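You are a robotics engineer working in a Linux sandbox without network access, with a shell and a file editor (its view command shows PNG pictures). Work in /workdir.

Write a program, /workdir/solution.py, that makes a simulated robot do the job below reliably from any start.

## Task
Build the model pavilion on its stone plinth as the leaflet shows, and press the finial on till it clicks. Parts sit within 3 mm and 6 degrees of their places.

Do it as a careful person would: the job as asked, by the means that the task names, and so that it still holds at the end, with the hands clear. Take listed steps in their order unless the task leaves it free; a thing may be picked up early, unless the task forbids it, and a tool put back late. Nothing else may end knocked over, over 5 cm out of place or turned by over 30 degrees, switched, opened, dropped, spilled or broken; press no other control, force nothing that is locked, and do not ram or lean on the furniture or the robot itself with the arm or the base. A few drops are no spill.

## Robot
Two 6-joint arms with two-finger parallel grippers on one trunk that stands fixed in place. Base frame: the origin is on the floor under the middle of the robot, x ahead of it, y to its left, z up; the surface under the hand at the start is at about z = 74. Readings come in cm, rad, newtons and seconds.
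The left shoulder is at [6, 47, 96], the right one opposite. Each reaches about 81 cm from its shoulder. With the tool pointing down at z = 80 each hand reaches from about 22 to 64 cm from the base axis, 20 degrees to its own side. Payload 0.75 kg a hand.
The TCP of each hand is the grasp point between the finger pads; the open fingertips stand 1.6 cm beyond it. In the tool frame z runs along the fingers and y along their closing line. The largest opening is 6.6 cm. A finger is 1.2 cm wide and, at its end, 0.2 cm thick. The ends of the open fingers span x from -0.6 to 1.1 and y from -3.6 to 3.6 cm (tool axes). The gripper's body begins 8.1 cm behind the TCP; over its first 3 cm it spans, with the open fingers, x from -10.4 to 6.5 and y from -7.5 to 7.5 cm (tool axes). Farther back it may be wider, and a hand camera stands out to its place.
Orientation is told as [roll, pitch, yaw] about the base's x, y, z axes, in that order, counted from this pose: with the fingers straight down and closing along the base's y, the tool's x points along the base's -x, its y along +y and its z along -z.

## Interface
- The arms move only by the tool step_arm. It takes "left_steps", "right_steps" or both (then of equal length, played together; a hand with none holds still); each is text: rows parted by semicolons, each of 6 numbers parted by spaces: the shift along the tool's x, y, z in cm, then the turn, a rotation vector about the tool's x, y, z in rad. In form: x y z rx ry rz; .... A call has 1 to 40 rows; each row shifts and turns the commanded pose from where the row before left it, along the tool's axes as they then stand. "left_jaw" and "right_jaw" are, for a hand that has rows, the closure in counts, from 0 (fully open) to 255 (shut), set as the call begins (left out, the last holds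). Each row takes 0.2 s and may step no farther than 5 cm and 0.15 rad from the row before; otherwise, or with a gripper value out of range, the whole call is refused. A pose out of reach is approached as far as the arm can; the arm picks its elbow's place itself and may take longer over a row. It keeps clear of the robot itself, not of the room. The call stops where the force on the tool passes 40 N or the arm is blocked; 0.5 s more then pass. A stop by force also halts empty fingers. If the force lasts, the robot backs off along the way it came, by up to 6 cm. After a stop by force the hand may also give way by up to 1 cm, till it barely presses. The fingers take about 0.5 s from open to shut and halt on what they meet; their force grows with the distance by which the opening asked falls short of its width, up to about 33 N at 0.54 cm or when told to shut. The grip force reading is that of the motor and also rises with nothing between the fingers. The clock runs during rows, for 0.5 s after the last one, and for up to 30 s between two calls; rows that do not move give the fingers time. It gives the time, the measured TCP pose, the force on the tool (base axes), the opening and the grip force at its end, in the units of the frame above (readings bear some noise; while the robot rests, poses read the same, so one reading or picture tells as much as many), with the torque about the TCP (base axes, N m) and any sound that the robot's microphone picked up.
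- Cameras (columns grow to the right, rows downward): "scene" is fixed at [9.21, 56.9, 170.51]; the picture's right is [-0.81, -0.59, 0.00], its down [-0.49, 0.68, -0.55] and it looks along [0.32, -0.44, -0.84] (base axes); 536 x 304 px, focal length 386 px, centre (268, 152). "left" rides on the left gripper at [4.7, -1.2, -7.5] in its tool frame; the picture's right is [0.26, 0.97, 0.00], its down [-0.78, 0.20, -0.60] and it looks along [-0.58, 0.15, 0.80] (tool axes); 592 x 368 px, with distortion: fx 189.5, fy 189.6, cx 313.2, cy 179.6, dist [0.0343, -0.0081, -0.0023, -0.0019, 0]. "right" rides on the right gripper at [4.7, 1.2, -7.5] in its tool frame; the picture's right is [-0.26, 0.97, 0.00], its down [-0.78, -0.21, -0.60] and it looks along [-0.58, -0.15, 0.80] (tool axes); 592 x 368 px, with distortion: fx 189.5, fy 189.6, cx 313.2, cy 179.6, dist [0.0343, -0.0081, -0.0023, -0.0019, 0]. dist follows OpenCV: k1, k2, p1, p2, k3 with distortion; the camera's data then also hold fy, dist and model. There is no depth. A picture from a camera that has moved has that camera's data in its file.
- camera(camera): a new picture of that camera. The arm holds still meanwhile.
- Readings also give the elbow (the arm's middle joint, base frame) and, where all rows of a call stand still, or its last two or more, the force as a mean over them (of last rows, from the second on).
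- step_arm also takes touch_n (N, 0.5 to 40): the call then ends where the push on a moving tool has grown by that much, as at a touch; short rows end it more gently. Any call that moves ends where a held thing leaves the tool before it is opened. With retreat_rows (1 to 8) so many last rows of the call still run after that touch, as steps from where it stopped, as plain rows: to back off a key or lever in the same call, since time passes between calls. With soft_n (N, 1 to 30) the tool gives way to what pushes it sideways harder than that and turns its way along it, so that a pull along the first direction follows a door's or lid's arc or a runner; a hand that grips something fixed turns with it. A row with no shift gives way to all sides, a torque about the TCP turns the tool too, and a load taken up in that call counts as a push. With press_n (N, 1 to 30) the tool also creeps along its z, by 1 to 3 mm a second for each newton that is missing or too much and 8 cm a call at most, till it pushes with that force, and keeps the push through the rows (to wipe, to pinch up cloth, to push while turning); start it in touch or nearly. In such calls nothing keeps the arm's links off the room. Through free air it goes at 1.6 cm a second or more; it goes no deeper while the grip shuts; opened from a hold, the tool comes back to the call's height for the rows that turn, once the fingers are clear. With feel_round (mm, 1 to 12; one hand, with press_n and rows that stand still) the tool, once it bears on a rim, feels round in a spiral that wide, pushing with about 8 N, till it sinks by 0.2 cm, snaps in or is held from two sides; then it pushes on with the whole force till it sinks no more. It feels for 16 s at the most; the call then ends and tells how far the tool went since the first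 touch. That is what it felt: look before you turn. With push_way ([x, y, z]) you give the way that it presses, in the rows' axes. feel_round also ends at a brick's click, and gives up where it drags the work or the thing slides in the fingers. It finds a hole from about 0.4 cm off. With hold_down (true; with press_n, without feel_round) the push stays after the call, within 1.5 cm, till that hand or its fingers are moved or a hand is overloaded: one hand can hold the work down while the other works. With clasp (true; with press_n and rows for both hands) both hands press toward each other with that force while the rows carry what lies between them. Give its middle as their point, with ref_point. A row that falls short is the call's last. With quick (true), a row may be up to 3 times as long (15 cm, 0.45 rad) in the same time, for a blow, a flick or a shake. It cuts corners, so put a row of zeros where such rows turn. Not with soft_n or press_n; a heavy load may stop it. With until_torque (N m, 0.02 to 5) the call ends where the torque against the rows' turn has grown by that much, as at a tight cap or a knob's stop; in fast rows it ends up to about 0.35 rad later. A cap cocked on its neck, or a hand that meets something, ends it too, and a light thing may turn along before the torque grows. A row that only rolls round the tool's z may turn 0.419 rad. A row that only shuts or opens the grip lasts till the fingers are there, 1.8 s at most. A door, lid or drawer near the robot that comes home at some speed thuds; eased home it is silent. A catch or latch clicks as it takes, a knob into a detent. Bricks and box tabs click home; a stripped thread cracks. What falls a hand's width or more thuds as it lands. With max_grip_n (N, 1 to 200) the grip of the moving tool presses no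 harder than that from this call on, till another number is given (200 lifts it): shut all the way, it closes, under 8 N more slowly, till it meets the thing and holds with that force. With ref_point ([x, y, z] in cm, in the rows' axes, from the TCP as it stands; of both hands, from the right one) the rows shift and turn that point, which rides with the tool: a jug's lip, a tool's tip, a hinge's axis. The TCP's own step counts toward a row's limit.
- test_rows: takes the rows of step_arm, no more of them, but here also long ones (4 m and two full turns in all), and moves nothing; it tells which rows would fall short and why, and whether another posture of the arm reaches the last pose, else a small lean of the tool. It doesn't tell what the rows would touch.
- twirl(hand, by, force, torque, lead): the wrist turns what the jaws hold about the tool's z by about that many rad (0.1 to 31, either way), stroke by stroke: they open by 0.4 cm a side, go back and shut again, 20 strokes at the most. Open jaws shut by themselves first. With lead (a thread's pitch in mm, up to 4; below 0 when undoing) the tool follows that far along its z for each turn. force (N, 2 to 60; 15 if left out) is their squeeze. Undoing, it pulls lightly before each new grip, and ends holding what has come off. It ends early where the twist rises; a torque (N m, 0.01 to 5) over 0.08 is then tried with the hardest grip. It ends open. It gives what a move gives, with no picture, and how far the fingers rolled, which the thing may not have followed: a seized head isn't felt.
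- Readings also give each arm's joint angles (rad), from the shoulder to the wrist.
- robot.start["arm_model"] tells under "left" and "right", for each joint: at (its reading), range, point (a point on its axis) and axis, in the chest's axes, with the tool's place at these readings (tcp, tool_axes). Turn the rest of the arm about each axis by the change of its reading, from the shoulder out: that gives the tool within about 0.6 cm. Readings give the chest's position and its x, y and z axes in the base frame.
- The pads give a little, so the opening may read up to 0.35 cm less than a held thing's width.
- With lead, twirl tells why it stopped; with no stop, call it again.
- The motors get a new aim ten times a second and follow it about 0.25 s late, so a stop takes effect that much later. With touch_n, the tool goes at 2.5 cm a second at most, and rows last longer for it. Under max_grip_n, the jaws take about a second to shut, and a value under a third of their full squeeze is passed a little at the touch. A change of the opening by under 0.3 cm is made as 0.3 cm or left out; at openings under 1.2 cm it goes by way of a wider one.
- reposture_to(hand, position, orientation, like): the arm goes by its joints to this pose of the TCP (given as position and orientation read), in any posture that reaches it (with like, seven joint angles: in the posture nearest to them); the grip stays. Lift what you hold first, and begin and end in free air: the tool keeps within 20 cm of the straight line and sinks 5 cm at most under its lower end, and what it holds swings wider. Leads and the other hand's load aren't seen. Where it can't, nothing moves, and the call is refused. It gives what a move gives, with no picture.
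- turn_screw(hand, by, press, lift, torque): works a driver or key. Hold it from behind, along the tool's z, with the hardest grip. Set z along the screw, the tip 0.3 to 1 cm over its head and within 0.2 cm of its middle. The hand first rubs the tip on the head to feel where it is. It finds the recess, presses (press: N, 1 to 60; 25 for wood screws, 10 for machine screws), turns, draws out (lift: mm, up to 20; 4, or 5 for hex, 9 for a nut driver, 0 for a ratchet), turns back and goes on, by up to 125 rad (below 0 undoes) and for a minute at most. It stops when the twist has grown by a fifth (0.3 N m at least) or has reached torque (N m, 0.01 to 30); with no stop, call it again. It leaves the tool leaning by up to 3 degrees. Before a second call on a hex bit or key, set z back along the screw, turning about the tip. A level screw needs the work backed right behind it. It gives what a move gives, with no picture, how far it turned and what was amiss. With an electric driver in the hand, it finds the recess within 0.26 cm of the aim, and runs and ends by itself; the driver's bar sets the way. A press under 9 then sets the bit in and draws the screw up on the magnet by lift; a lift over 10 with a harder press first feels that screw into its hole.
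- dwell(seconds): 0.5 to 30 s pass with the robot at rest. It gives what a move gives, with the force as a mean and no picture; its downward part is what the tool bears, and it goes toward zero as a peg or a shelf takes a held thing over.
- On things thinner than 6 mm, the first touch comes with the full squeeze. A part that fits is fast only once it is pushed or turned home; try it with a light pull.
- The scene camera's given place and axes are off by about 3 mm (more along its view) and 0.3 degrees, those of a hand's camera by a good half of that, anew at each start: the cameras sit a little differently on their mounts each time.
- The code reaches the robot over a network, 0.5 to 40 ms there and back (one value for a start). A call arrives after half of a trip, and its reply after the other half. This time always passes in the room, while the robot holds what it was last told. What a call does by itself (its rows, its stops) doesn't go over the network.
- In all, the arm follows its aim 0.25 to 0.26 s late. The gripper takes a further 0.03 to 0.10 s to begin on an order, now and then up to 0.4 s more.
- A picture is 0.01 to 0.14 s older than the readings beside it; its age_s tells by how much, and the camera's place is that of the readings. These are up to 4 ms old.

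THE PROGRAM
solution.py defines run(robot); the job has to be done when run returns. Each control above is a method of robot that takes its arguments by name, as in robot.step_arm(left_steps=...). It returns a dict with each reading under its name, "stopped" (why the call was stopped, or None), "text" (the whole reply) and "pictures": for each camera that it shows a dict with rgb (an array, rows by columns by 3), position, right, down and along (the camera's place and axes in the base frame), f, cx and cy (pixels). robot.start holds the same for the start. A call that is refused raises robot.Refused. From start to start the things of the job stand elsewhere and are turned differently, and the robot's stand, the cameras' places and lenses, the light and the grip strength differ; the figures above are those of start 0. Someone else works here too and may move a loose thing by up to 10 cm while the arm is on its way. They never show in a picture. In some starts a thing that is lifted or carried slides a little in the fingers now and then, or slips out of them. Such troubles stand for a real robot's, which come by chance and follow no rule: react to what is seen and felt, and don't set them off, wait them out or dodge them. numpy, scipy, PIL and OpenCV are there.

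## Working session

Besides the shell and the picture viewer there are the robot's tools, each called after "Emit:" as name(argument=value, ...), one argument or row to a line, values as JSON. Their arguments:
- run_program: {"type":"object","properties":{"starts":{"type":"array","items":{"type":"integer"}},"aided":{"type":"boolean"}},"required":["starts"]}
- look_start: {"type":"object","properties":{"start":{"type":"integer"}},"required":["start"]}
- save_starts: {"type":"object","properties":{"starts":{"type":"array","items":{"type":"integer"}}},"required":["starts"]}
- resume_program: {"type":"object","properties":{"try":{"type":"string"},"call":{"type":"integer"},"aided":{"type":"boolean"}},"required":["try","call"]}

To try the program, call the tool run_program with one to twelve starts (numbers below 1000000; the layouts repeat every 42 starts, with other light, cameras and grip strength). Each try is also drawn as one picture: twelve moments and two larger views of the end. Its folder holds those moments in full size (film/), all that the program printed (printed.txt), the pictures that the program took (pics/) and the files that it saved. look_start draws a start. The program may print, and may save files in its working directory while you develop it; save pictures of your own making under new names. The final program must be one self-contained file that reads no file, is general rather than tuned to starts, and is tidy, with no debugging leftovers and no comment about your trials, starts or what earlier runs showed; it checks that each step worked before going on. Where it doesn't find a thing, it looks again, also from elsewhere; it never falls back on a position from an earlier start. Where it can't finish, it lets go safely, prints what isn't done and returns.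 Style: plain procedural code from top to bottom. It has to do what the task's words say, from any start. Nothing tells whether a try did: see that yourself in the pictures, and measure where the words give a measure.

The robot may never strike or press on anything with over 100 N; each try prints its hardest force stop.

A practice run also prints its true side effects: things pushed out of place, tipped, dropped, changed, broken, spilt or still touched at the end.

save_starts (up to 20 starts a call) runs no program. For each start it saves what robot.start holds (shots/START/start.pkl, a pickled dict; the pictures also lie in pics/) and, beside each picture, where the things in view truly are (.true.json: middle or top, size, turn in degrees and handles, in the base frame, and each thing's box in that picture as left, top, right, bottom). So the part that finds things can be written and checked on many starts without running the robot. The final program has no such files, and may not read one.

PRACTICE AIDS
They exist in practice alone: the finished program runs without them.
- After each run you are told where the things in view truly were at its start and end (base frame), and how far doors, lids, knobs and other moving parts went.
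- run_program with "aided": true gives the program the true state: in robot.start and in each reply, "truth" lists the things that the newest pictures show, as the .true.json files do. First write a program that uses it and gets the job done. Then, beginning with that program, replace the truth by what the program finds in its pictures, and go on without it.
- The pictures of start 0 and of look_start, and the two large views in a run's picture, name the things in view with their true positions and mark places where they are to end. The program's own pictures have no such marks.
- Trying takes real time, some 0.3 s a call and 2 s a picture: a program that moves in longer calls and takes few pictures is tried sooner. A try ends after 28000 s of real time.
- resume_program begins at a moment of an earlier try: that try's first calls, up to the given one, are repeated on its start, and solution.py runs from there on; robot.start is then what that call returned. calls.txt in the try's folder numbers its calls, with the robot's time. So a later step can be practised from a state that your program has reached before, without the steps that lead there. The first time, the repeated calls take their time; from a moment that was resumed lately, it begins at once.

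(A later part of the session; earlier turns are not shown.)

```bash
cd /workdir; cat src/40_vision.py; 
```

```text
# ---------------------------------------------------------------- pictures

def project(view, points):
    """Pixel places of points, and whether they lie in the picture."""
    local = (points - view['pose'][:3, 3]) @ view['pose'][:3, :3]
    depth = np.maximum(local[..., 2], 0.2)
    x, y = local[..., 0] / depth, local[..., 1] / depth
    k1, k2, p1, p2 = view['distortion'][:4]
    spread = np.minimum(x * x + y * y, 4.0)
    gain = 1 + k1 * spread + k2 * spread ** 2
    near_x, near_y = np.clip(x, -2, 2), np.clip(y, -2, 2)
    bent = np.stack([x * gain + 2 * p1 * near_x * near_y + p2 * (spread + 2 * near_x ** 2),
                     y * gain + 2 * p2 * near_x * near_y + p1 * (spread + 2 * near_y ** 2)], -1)
    pixels = bent * view['focal'] + view['centre']
    return pixels, (local[..., 2] > 1) & ((pixels > 2) & (pixels < view['size'] - 3)).all(-1)


def sample(image, pixels):
    """The image, from 0 to 1, at a two-dimensional array of pixel places."""
    values = cv2.remap(image, pixels.astype(np.float32), None, cv2.INTER_LINEAR, borderMode=cv2.BORDER_REPLICATE)
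    return values / np.float32(np.iinfo(image.dtype).max)


def lens(picture):
    return {'focal': np.array([picture['f'], picture.get('fy', picture['f'])]),
            'centre': np.array([picture['cx'], picture['cy']]) - 0.5,
            'distortion': np.array(picture.get('dist', np.zeros(5))),
            'size': np.array(picture['rgb'].shape[1::-1])}


def silhouette(view, things):
    """The pixels that these things cover, and a little more."""
    mask = np.zeros(view['size'][::-1], np.uint8)
    for thing in things:
        for body in thing['shape']['solids']:
            points = carry(thing['pose'], body['points'])
            if ((points - view['pose'][:3, 3]) @ view['pose'][:3, 2]).max() > 1:
                cv2.fillConvexPoly(mask, cv2.convexHull(project(view, points)[0].round().astype(np.int32)), 255)
    return cv2.dilate(mask, np.ones((7, 7), np.uint8))


def colours_in(picture):
    """A picture in linear light, with a map for each colour of how much each pixel has it."""
    light = (picture['rgb'].astype(np.float32) / 255) ** 2.2
    red, green, blue = np.moveaxis(np.log(cv2.GaussianBlur(light, (0, 0), 0.6) + 0.002), -1, 0)
    warm, golden = red - green, green - blue
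    wood = (warm > 0.45) & (warm < 1.1) & (np.abs(golden - warm) < 0.3)
    level, cast = np.median([green[wood], (golden - warm)[wood]], 1) if wood.sum() > 2000 else (np.log(0.1), 0)
    bright = green - level
    maps = [ramp(warm - 0.5 * golden, 0.65, 1.15),
            ramp(-warm, 0.1, 0.6) * ramp(golden, -0.15, 0.1),
            ramp(golden - 0.5 * warm, 0.7, 1.15) * ramp(warm, -0.15, 0.05),
            ramp(-warm, -0.5, -0.3) * ramp(warm, -0.45, -0.25) * ramp(-golden, -1.0, -0.75) * ramp(bright, -0.3, 0.5),
            ramp(warm, 0.2, 0.35) * ramp(-warm, -1.2, -0.9) * ramp(warm - golden, -0.8, -0.5) * ramp(bright, 0.1, 0.7),
            ramp(golden - warm - cast, 0.15, 0.85) * ramp(warm, -0.15, 0.0)]
    return {'light': np.uint16(light * 65535), 'maps': np.uint8(np.array(maps) * 255)}


def in_sight(view, points):
    """Pixel places of points, and whether they lie in the picture and clear of the hand's own fingers."""
    pixels, shown = project(view, points)
    column, row = np.moveaxis(np.clip(pixels, 0, view['size'] - 1).astype(int), -1, 0)
    return pixels, shown & (view['blind'][row, column] == 0)


def first_hits(eye, points, things):
    """For rays from eye to points: how far along they first meet a thing (1 at the point), and its colour."""
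    reach, colour = np.full(len(points), np.inf), np.full(len(points), -1)
    ways = unit(points - eye)
    for thing in things:
        middle = middle_of(thing) - eye
        near = np.flatnonzero(middle @ middle - np.maximum(ways @ middle, 0) ** 2 < thing['shape']['radius'] ** 2)
        if len(near) == 0:
            continue
        start = (eye - thing['pose'][:3, 3]) @ thing['pose'][:3, :3]
        rays = (points[near] - eye) @ thing['pose'][:3, :3]
        for body in thing['shape']['solids']:
            slope = rays @ body['faces'][:, :3].T + 1e-12
            crossing = -(body['faces'][:, :3] @ start + body['faces'][:, 3]) / slope
            enter = np.where(slope < 0, crossing, 0).max(1)
            hit = (enter < np.where(slope > 0, crossing, np.inf).min(1)) & (enter < reach[near])
            reach[near[hit]] = enter[hit]
            colour[near[hit]] = COLOURS.index(body['colour'])
    return reach, colour


def outline(view, thing, scene):
    """The samples of a thing's edges that this view should show, with their outward normals in the picture."""
    edges, pose, eye = thing['shape']['edges'], thing['pose'], view['pose'][:3, 3]
    points = carry(pose, edges[:, :3])
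    along, face_a, face_b = (edges[:, k:k + 3] @ pose[:3, :3].T for k in (3, 6, 9))
    sort, colour = edges[:, 12].astype(int), edges[:, 13].astype(int)
    toward, distance = unit(eye - points), length(eye - points)
    front_a, front_b = dot(toward, face_a), dot(toward, face_b)
    border = (sort != RIM) & (front_a * front_b < 0)
    glossy = (sort == CREASE) & (np.maximum(front_a, front_b) < 0.3)
    pixels, shown = in_sight(view, points)
    shown &= border | ((sort == RIM) & (front_a > 0.25)) | ((sort == CREASE) & (np.minimum(front_a, front_b) > 0.2))
    keep = np.flatnonzero(shown)
    zoom = np.maximum(7 / distance[keep], 1)
    scale = zoom * distance[keep] / view['focal'][0]
    outward = np.where((sort == RIM)[:, None], face_b, face_a + face_b)[keep]
    across = unit(np.cross(along[keep], toward[keep]))
    step = across * np.where(dot(across, outward) < 0, -scale, scale)[:, None]
    reach, met = first_hits(eye, np.vstack([points[keep] + k * step for k in (-1, 0.3, 2.5)]), scene + view['blockers'])
    gap = (reach - 1).reshape(3, -1) * distance[keep]
    own, _, beyond = met.reshape(3, -1)
    free = (gap.min(0) > -0.5 - 8 * scale) & (gap[1] > -0.05 - 1.5 * scale) & (own == colour[keep])
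    run = unit(project(view, points[keep] + 0.01 * along[keep])[0] - pixels[keep])
    normals = np.c_[run[:, 1], -run[:, 0]]
    normals *= np.sign(dot(project(view, points[keep] + step)[0] - pixels[keep], normals))[:, None]
    found = {'points': points[keep], 'pixels': pixels[keep], 'normals': normals, 'zoom': zoom, 'colour': colour[keep],
             'rim': sort[keep] == RIM, 'border': border[keep] & (beyond != colour[keep]),
             'faint': border[keep] & (beyond == colour[keep]) & (gap[2] > 0.3),
             'rough': (edges[keep, 14] + 0.1 * glossy[keep]) / scale, 'index': keep}
    return {name: values[free] for name, values in found.items()}


def match_edges(view, edges, span):
    """Looks up to span pixels to both sides of each edge sample; gives the offsets and which are sound."""
    count = len(edges['pixels'])
    if count == 0 or span == 0:
        return np.zeros(count), edges['border'] | edges['rim'] | edges['faint']
    steps = np.arange(-span - 4, span + 4.01, 0.5)
    places = edges['pixels'][:, None] + edges['normals'][:, None] * np.outer(edges['zoom'], steps)[..., None]
    sideways = (edges['normals'][:, ::-1] * [0.8, -0.8])[:, None]
    light = sum(sample(view['light'], places + k * sideways) for k in (-1, 0, 1)) / 3
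    member = np.stack([sample(colour_map, places) for colour_map in view['maps']])[edges['colour'], np.arange(count)]
    shade = np.log(light.sum(2) + 0.01)
    member, shade = cv2.blur(member, (3, 1)), cv2.blur(shade, (3, 1))
    inner, outer = np.roll(member, 3, 1), np.roll(member, -3, 1)
    darker = np.roll(shade, 3, 1) - np.roll(shade, -3, 1)
    crease = 2 * np.minimum(np.abs(darker), 0.45) * np.minimum(inner, outer) * (edges['faint'][:, None] | (span <= 3))
    score = np.where(edges['border'][:, None], inner - outer,
                     np.where(edges['rim'][:, None], np.tanh(1.5 * darker) * (0.5 + inner / 2), crease))
    score = score * (np.abs(steps) <= span + 0.5) * (sample(view['blind'], places) < 0.5)
    best = (score - 0.2 * np.abs(steps) / span).argmax(1)
    rows = np.arange(count)
    contrast = light[rows, np.maximum(best - 4, 0)] - light[rows, np.minimum(best + 4, len(steps) - 1)]
    slope = ((np.roll(light, 1, 1) - np.roll(light, -1, 1)) * contrast[:, None]).sum(2)
    shiny = edges['border'] & (edges['colour'] == COLOURS.index('gold'))
    slope[shiny] = -np.gradient(member, axis=1)[shiny]
    slope = cv2.GaussianBlur(slope, (5, 1), 1.0)
    peak = np.where(np.abs(np.arange(len(steps)) - best[:, None]) <= 3, slope, -np.inf).argmax(1)
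    peak = np.clip(peak, 1, len(steps) - 2)
    before, top, after = slope[rows, peak - 1], slope[rows, peak], slope[rows, peak + 1]
    offsets = steps[peak] + 0.25 * np.clip((before - after) / np.minimum(before - 2 * top + after, -1e-12), -2, 2)
    return offsets, (score[rows, best] > 0.3) & (top >= np.maximum(before, after))


def leverage(view, edges, origin):
    """By how many pixels each edge sample moves outward with a step of its thing about origin, and of the view."""
    points = edges['points']
    moved = project(view, points + 0.001 * np.eye(3)[:, None])[0] - edges['pixels']
    pull = (dot(moved, edges['normals']) / edges['zoom']).T / 0.001
    return np.c_[pull, np.cross(points - origin, pull), -pull, np.cross(view['pose'][:3, 3] - points, pull)]


def evidence(edges, rows, weight):
    """The normal matrix of these rows, less what a common shift or swelling of the edges would explain."""
    common = np.c_[0.1 * edges['normals'], 0.3 * edges['border'], 0.3 * edges['rim']]
    shared = (common.T * weight) @ rows
    return (rows.T * weight) @ rows - shared.T @ np.linalg.solve((common.T * weight) @ common + np.eye(4), shared)


def slack_at(slack, offset):
    """The same slack, told for a point that lies at offset."""
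    return np.r_[slack[:3] + np.cross(slack[3:].T, offset).T, slack[3:]]


def freedom(thing, groups, point):
    """How the step of a thing about point follows from the steps of all groups, in units of their slack."""
    return np.hstack([slack_at(slack, point - members[0]['pose'][:3, 3]) if among(thing, members) else 0 * slack
                      for members, slack in groups])


def members_of(groups):
    return list({id(thing): thing for members, _ in groups for thing in members}.values())


def fit(views, groups, scene, spans, view_slack, start=0.0):
    """Moves rigid groups of things, and the views, till the things' edges lie on those in the pictures.

    A group is (things, slack): slack is a 6 x 6 matrix whose columns are the steps by which the group
    may be off, about the origin of its first thing. view_slack tells the same of each camera as six figures.
    The search begins at the steps in start. Gives the steps taken, in units of their slack, and their
    information matrix; a span of 0 only foretells it.
    """
    things = members_of(groups)
    groups = groups + [([view], np.diag(row)) for view, row in zip(views, np.broadcast_to(view_slack, (len(views), 6)))]
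    first = [mover['pose'] for mover in things + views]
    freedoms = [freedom(mover, groups, pose[:3, 3]) for mover, pose in zip(things + views, first)]

    def move(steps):
        for mover, pose, free in zip(things + views, first, freedoms):
            mover['pose'] = nudged(pose, free @ steps)
        return steps

    total = move(np.zeros(6 * len(groups)) + start)
    for span in spans:
        blocks = []
        for (v, view), (t, thing) in itertools.product(enumerate(views, len(things)), enumerate(things)):
            edges = outline(view, thing, scene)
            offsets, sound = match_edges(view, edges, span)
            if sound.any():
                free = np.r_[freedoms[t], freedoms[v]]
                index = np.flatnonzero(free.any(0))
                blocks.append((edges, np.c_[leverage(view, edges, thing['pose'][:3, 3]) @ free[:, index], offsets],
                               sound / ((0.15 + 0.15 * (span or 2)) ** 2 + edges['rough'] ** 2), np.r_[index, -1]))
        step = np.zeros(len(total))
        for softness in (6, 3, 2, 1.5, 1.5) if span else (1,):
            normal = np.zeros((len(total) + 1,) * 2)
            for edges, rows, weight, index in blocks:
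                miss = rows @ np.r_[step, -1][index]
                normal[np.ix_(index, index)] += evidence(edges, rows, weight / (1 + weight * (miss / softness) ** 2) ** 2)
            step = np.linalg.solve(normal[:-1, :-1] + np.eye(len(total)), normal[:-1, -1] - total)
        total = move(total + step)
    return total.reshape(-1, 6), normal[:-1, :-1]


def tally(views, things, scene):
    """How many samples of these things' borders and rims the views show where they should be, and of how many."""
    good = count = 0
    for view, thing in itertools.product(views, things):
        edges = outline(view, thing, scene)
        offsets, sound = match_edges(view, edges, 3)
        telling = (edges['border'] + edges['rim'] + 0.3 * edges['faint']) / (1 + 5 * (edges['colour'] == COLOURS.index('tan')))
        good += telling @ (sound & (np.abs(offsets) < 1 + edges['rough']))
        count += telling.sum()
    return good, count


def agreement(views, thing, scene, least=12):
    """The share of a thing's outline, of least samples or more, that the views show where it should be."""
    good, count = tally(views, [thing], scene)
    return good / max(count, least)
```

```bash
cd /workdir; cat src/60_search.py
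```

```text
# ---------------------------------------------------------------- finding things

CELL = 0.5
WORKTOP = np.array([[14, -72, TABLE_Z + 0.25], [92, 68, TABLE_Z + 8]])
ERROR_SPREAD = np.repeat([0.03, 0.03, 0.17, 0.003, 0.5, 0.01], 3)
VIEW_SLACK = np.repeat([0.08, 0.003], 3)
ON_TABLE = np.diag([1, 1, 0, 0, 0, 0.15])
TUMBLED = np.diag([0.7, 0.7, 0.7, 0.2, 0.2, 0.2])
YAWS = spin(Z, np.radians(np.arange(0, 360, 7.5)))
SHOWS_TOO = {'red': ('railing', 'column', 'lantern', 'large roof', 'small roof'),
             'green': ('beam', 'large roof', 'small roof'), 'yellow': ('large roof', 'small roof', 'finial'),
             'stone': ('plinth', 'table', 'lantern'), 'gold': ('beam', 'large roof', 'small roof')}


def colour_volume(views, bounds, masked=(), known=()):
    """For a grid of points: how much of each colour the views show there, beside masked things and before known ones."""
    axes = [np.arange(low, high, CELL) for low, high in bounds.T]
    total = np.zeros((len(views[0]['maps']), *map(len, axes)), np.float32)
    weights = np.full_like(total[0], 0.8 if known else 0.1)
    for view in views:
        view = dict(view, blind=view['blind'] | silhouette(view, masked))
        shadowed = dict(view, blind=silhouette(view, known))
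        for level, z in enumerate(axes[2]):
            sheet = np.stack(np.meshgrid(*axes[:2], z, indexing='ij'), -1)[:, :, 0]
            pixels, shown = in_sight(view, sheet)
            if known:
                doubtful = shown & ~in_sight(shadowed, sheet)[1]
                shown[doubtful] = first_hits(view['pose'][:3, 3], sheet[doubtful], known)[0] > 1
            weight = shown * 1500 / ((sheet - view['pose'][:3, 3]) ** 2 + 100).sum(-1)
            total[..., level] += np.stack([sample(colour_map, pixels) for colour_map in view['maps']]) * weight
            weights[..., level] += weight
    return {'values': total / weights, 'low': bounds[0]}


def stands_clear(kind, pose, known, overlap):
    """Whether no more of a thing than the share overlap lies within known things."""
    room = gaps(carry(pose, np.vstack([SHAPES[kind]['middle'], SHAPES[kind]['probes']])), known)
    return room[0] > 0.7 - overlap and (room < 0).mean() < overlap


def main_colour(kind):
    return [body['colour'] for body in SHAPES[kind]['solids'] if body['colour'] != 'tan'][-1]


def depth_in(kind, points):
    """How far points lie within the part of a kind that has its main colour."""
    return -np.min([body_gaps(body, points) for body in SHAPES[kind]['solids'] if body['colour'] == main_colour(kind)], 0)


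def colour_marks(kind, rest):
    """The points that should and should not have a kind's main colour when it lies on the table in this pose."""
    corners = carry(rest, SHAPES[kind]['points'])
    cloud = np.random.default_rng(0).uniform(corners.min(0), np.minimum(corners.max(0), TABLE_Z + 7), (2000, 3))
    within = cloud[depth_in(kind, carry(inverse(rest), cloud)) > 0.1][:80]
    if kind == 'leaflet':
        return carry(inverse(rest), within), np.array([[x, 2 if abs(x) > 22 else -3, 0.3] for x in np.arange(-27, 28, 1.5)])
    footprint = ConvexHull((corners[:, None, :2] + circle(1.1, 8)).reshape(-1, 2))
    border = footprint.points[np.r_[footprint.vertices, footprint.vertices[0]]]
    way = np.r_[0, np.cumsum(length(np.diff(border, axis=0)))]
    beside = np.stack([np.interp(np.linspace(0, way[-1], 36), way, axis) for axis in border.T], 1)
    return carry(inverse(rest), within), carry(inverse(rest), at_height(beside, within[:, 2].mean()))


def likeliest(volume, kind, seeds, trials):
    """Poses, the best first, that match the colours: each trial, a pose with its marks, is tried at each seed cell."""
    values = volume['values'][COLOURS.index(main_colour(kind))]
    strides = np.array(values.strides) // values.itemsize

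    def colour_at(pose, points):
        offsets = (carry(pose, points) / CELL).round().astype(int) @ strides
        return values.take((seeds @ strides)[:, None] + offsets, mode='clip').mean(1)

    scores = np.array([colour_at(pose, within) - 0.8 * colour_at(pose, beside) for pose, within, beside in trials])
    which, score = scores.argmax(0), scores.max(0)
    while score.max(initial=0) > 0.1:
        best = score.argmax()
        yield shift(volume['low'] + seeds[best] * CELL) @ trials[which[best]][0]
        score[length(seeds - seeds[best]) * CELL < (0.8 if seeds[:, 2].any() else 2)] = 0


def proposals(volume, kind, turns, known, count):
    """The poses on the table, clear of known things, in which a kind best matches the colours."""
    side = int(SHAPES[kind]['radius']) + 1
    from_above = volume['values'][COLOURS.index(main_colour(kind)), :, :, :8].max(2)
    seeds = np.argwhere(cv2.blur(from_above, (side, side))[..., None] > 0.08)
    trials = []
    for rest in rests(kind, turns):
        marks = colour_marks(kind, rest)
        trials += [(shift(-volume['low'] * Z) @ yaw @ rest, *marks) for yaw in YAWS if kind != 'leaflet' or yaw[0, 1] > 0.7]
    poses = likeliest(volume, kind, seeds[(seeds % (3 if kind == 'leaflet' else 1) == 0).all(1)], trials)
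    return list(itertools.islice((pose for pose in poses if stands_clear(kind, pose, known, 0.1)), count))


def tumbled_proposals(volume, kind, known, count):
    """The poses, at any height and turned any way, in which a kind best matches the colours."""
    middle, radius = SHAPES[kind]['middle'], SHAPES[kind]['radius']
    cloud = middle + np.random.default_rng(0).uniform(-1, 1, (40000, 3)) * (radius + 1)
    depth = depth_in(kind, cloud)
    marks = cloud[depth > 0.1][:70], cloud[np.abs(depth + 0.8) < 0.2][:70]
    blurred = uniform_filter(volume['values'][COLOURS.index(main_colour(kind))] ** 2, 3 + 2 * int(radius / 3))
    seeds = np.transpose(np.unravel_index(blurred.argsort(None)[-500:], blurred.shape))
    turns = random_turns(5000, np.random.default_rng(0)) @ shift(-middle)
    poses = likeliest(volume, kind, seeds, [(turn, *marks) for turn in turns])
    return list(itertools.islice((pose for pose in poses if stands_clear(kind, pose, known + [ROOM], 0.55)), count))


def nearest_views(views, thing, count=4):
    def worth(view):
        shown = in_sight(view, carry(thing['pose'], thing['shape']['probes']))[1].mean()
        return shown / length(middle_of(thing) - view['pose'][:3, 3])
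    return [dict(view) for view in sorted(views, key=worth, reverse=True)[:count]]


def look_alikes(kind, pose):
    """The poses in which a kind looks nearly as it does in this one, and lies as low."""
    poses = pose @ LOOK_ALIKES.get(kind, [UPRIGHT])
    lowest = carry(poses, SHAPES[kind]['points'])[..., 2].min(1)
    return shift(np.outer(lowest[0] - lowest, Z)) @ poses


def blocked_view(views, thing, known):
    """How much of a thing's colour the views show where its openings should be."""
    kind, pose = thing['kind'], thing['pose']
    points, sides = carry(pose, OPENINGS[kind][:, 0]), OPENINGS[kind][:, 1] @ pose[:3, :3].T
    total, weights = 0.5e-6, 1e-6
    for view in views:
        eye = view['pose'][:3, 3]
        pixels, shown = in_sight(view, points)
        shown &= first_hits(eye, points, known + view['blockers'])[0] > 1
        shown &= np.isinf(first_hits(eye, points - 0.2 * pose[:3, 2], [thing] * (kind == 'beam'))[0])
        weight = shown * (np.maximum(dot(eye - points, sides), 0) / length(eye - points) ** 2) ** 2
        total += sample(view['maps'][COLOURS.index(main_colour(kind))], pixels[None])[0] @ weight
        weights += weight.sum()
    return total / weights


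def fitted(views, kind, pose, known, slack):
    """A thing fitted from this pose, the share of it that agrees with the views, and its merit among look-alikes."""
    thing = make_thing(kind, pose)
    near = nearest_views(views, thing)
    fit(near, [([thing], slack)], known + [thing], (7, 5, 3, 2), VIEW_SLACK)
    good, count = tally(near, [thing], known + [thing])
    share, merit = good / max(count, 12), 2 * good - count
    if kind in OPENINGS:
        likely = 0.09 * pose[2, 2] + (0.1 if slack is TUMBLED else 0.25) * pose[2, 2] ** 2
        merit = 0.5 * share + likely - blocked_view(views, thing, known)
    return thing, share, merit


def best_match(views, kind, poses, known, astray):
    """Fits a kind from each of these poses; gives the thing that agrees best with the views, and how well.

    A thing that has gone astray may lie any way up, and on other things.
    """
    best = None, 0.0
    for pose in poses:
        if astray:
            pose = fitted(views, kind, pose, known, TUMBLED)[0]['pose']
        alikes = look_alikes(kind, pose) if astray or kind in ('plinth', 'beam', 'finial') else [pose]
        thing, share, _ = max((fitted(views, kind, alike, known, TUMBLED if astray else ON_TABLE) for alike in alikes),
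                              key=lambda trial: trial[2])
        if share > best[1] and stands_clear(kind, thing['pose'], known + [ROOM] * astray, 0.55 if astray else 0.1):
            best = thing, share
        if best[1] > (0.75 if astray else 0.6):
            break
    return best


def calibrate(world, views, things, slack, view_slack):
    """Fits the errors of both arms, so that their readings tell where the views were truly taken."""
    _, information = fit(views, [([thing], slack) for thing in things], world['things'], (4, 3, 2), view_slack)
    count = 6 * len(things)
    scale = np.tile(view_slack, len(views))
    prior = np.r_[np.ones(count), np.full(len(scale), 1e-3)]
    doubt = inverse(information + np.diag(prior))
    view_doubt = 4 * doubt[count:, count:] * np.outer(scale, scale) + np.diag(np.tile(VIEW_SLACK / 4, len(views)) ** 2)
    weight = np.linalg.cholesky(inverse(view_doubt)).T

    def view_steps(scaled):
        errors = dict(zip(HANDS, scaled.reshape(2, -1) * ERROR_SPREAD))
        return np.concatenate([difference(camera_pose(view['hand'], errors[view['hand']], view['joints']), view['pose'])
                               for view in views])

    start = np.concatenate([world['arms'][hand]['errors'] / ERROR_SPREAD for hand in HANDS])
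    best = least_squares(lambda scaled: np.r_[scaled, weight @ view_steps(scaled)], start, method='lm', ftol=1e-4).x
    for hand, scaled in zip(HANDS, best.reshape(2, -1)):
        world['arms'][hand]['errors'] = scaled * ERROR_SPREAD
    steps = view_steps(best)
    for view, step in zip(views, steps.reshape(-1, 6)):
        view['pose'] = nudged(view['pose'], step)
    following = doubt[:count, count:] @ np.linalg.solve(doubt[count:, count:], steps / scale)
    for thing, step in zip(things, following.reshape(-1, 6)):
        thing['pose'] = nudged(thing['pose'], slack @ step)


def plinth_in(view, guess):
    """The plinth as one view shows it, whatever is amiss with the view's pose, and how well it agrees."""
    best = None, 0.0
    if in_sight(view, carry(guess, SHAPES['plinth']['probes']))[1].mean() < 0.5:
        return best
    for pose in proposals(colour_volume([view], around(guess[:3, 3], 22, 2.6)), 'plinth', [UPRIGHT], [], 3) + [guess]:
        plinth = make_thing('plinth', max(pose @ LOOK_ALIKES['plinth'], key=lambda each: each[:3, 0] @ guess[:3, 0]))
        fit([view], [([plinth], np.diag([2, 2, 2, 0.06, 0.06, 0.15]))], [plinth], (16, 12, 9, 6, 4, 3, 2), np.zeros(6))
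        share = agreement([view], plinth, [plinth], least=200)
        if share > best[1]:
            best = plinth, share
        if share > 0.8:
            break
    return best


def around(place, reach, height):
    """The bounds of the space over the table near a place."""
    return np.c_[np.clip([place[:2] - reach, place[:2] + reach], *WORKTOP[:, :2]), WORKTOP[0, 2] + [0, height]]


def overview(world, offset):
    """Views from high up over the whole table."""
    views = []
    for hand, arm in world['arms'].items():
        if arm['held']:
            continue
        for heading, reach, tilt, twist in ((-0.1, 38, 0, -1.4), (0.4, 43, 0, -0.9), (0.8, 48, 0.05, -0.8),
                                            (0.55, 50, 0.1, 0.4), (0.75, 36, -0.1, 0.8)):
            joints = backward(spin(Z, -SIDE[hand] * (heading + offset)) @ shift([reach, 0, 9])
                              @ spin(Y, np.pi - tilt) @ spin(Z, -SIDE[hand] * twist))
            if travel(world, arm, joints, WIDE_OPEN):
                views.append(look(world, arm))
    return views


def views_around(world, arm, target, count, near, far):
    """Views of a place from postures that differ as much as may be."""
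    postures = vantages(world, arm, target, near, far, [ROOM] + world['things'])
    chosen = [arm['joints']]
    for _ in range(min(count, len(postures))):
        apart = length((postures[:, None] - chosen) * [4, 2, 1.5, 1, 1, 0.6]).min(1)
        chosen.append(postures[apart.argmax()])
    return [look(world, arm) for joints in sorted(chosen[1:], key=lambda joints: joints[5])
            if travel(world, arm, joints, WIDE_OPEN)]


def calibrate_on_plinth(world, views):
    """Finds the plinth and calibrates both arms on views of it, which are added to views."""
    volume = colour_volume(views, WORKTOP)
    world['things'] = [make_thing('unseen', np.eye(4))]
    world['things'] += [make_thing('leaflet', pose) for pose in proposals(volume, 'leaflet', [UPRIGHT], [], 1)]
    for pose in proposals(volume, 'plinth', [UPRIGHT], [], 4):
        plinth, share = max((plinth_in(view, guess) for view in nearest_views(views, make_thing('plinth', pose), 2)
                             for guess in pose @ LOOK_ALIKES['plinth']), key=lambda sighting: sighting[1])
        if share > 0.7:
            break
    else:
        return None
    plinth['pose'] = shift([*plinth['pose'][:2, 3], TABLE_Z]) @ spin(Z, yaw_of(plinth['pose']))
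    for hand in HANDS[::-1]:
        park(world, world['arms'][OTHER[hand]])
        views += views_around(world, world['arms'][hand], middle_of(plinth), 5, 22, 34)
    sound = []
    for view in views:
        seen, share = plinth_in(view, plinth['pose'])
        if share > 0.72:
            view['pose'] = plinth['pose'] @ inverse(seen['pose']) @ view['pose']
            sound.append(view)
    if min(sum(view['hand'] == hand for view in sound) for hand in HANDS) < 4:
        return None
    world['things'] = [plinth]
    for _ in range(2):
        calibrate(world, sound, [plinth], 2 * ON_TABLE, 10 * VIEW_SLACK)
    for view in views:
        view['pose'] = camera_pose(view['hand'], world['arms'][view['hand']]['errors'], view['joints'])
    return plinth if min(agreement([view], plinth, [plinth]) for view in sound) > 0.5 else None


def survey(world, offset):
    """Calibrates the arms and finds the things on the table; tells whether the calibration is sound."""
    for arm in world['arms'].values():
        arm['errors'] = np.zeros(len(ERROR_SPREAD))
    views = overview(world, offset)
    plinth = world['plinth'] = calibrate_on_plinth(world, views)
    if plinth is None:
        return False
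    plinth.update(site='plinth', place=UPRIGHT, seen=UPRIGHT)
    volume = colour_volume(views, WORKTOP)
    things, world['lost'] = world['things'], []
    for kind in ('leaflet', 'rackful', 'large roof', 'small roof', 'lantern', 'table', *['beam'] * 4, 'finial'):
        if kind == 'finial':
            volume = colour_volume(views, WORKTOP, things)
        poses = proposals(volume, kind, RESTING[kind][:2 if kind == 'finial' else 1], things, 4)
        thing, share = best_match(views, kind, poses, things, False)
        if share < (0.01 if kind == 'leaflet' else 0.3):
            if kind in ('leaflet', 'rackful'):
                return False
            world['lost'].append(make_thing(kind, poses[0] if poses else plinth['pose']))
        elif kind == 'rackful':
            things += [dict(make_thing(name, thing['pose'] @ place), site='rack', place=place)
                       for name, place in [('rack', UPRIGHT)] + IN_RACK]
        else:
            things.append(thing)
    calibrate(world, views, [thing for thing in things if thing['kind'] not in ('leaflet', 'rack')],
              0.3 * ON_TABLE, 3 * VIEW_SLACK)
    world['front'] = min(carry(thing['pose'], thing['shape']['points'])[:, 0].min() for thing in things)
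    return True


def find_in(views, lost, known, reach):
    """The thing within reach of where a lost one was last that is most like it, and how well it agrees."""
    kind, last = lost['kind'], middle_of(lost)
    masked = [thing for thing in known if thing['kind'] in ('leaflet', *SHOWS_TOO[main_colour(kind)])]
    volume = colour_volume(views, around(last, reach, max(10, last[2] - TABLE_Z + 3) if reach < 20 else 8), masked, known)
    poses = [lost['pose']] + proposals(volume, kind, RESTING[kind], known, 3)
    if kind == 'plinth':
        return best_match(views, kind, poses, known, False)
    return best_match(views, kind, poses + tumbled_proposals(volume, kind, known, 6), known, True)


def close_views(world, place, near, far):
    """Views of a place by each hand that is free."""
    return [view for arm in world['arms'].values() if not arm['held']
            for view in views_around(world, arm, place, 3, near, far)]


def seek(world, lost):
    """Looks for a lost thing, first near where it was last and then all over the table; tells whether it is found."""
    known = world['things']
    views = close_views(world, (middle_of(lost) + TABLE_Z * Z) * [1, 1, 0.5], 22, 32)
    thing, share = find_in(views, lost, known, 18) if views else (None, 0)
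    if share < 0.5:
        views += overview(world, world['random'].uniform(-0.1, 0.15))
        thing, share = find_in(views, lost, known, 200)
    if thing:
        world['things'] = known + [thing]
        views += close_views(world, middle_of(thing), 14, 21)
        thing, share = find_in(nearest_views(views, thing, 8), thing, known, 12)
    world['things'] = known
    if share < 0.42:
        return False
    lost.update(pose=thing['pose'], confirmed=length(middle_of(thing) - middle_of(lost)) < 0.7)
    world['lost'], world['things'] = without(world['lost'], lost), known + [lost]
    return True
```

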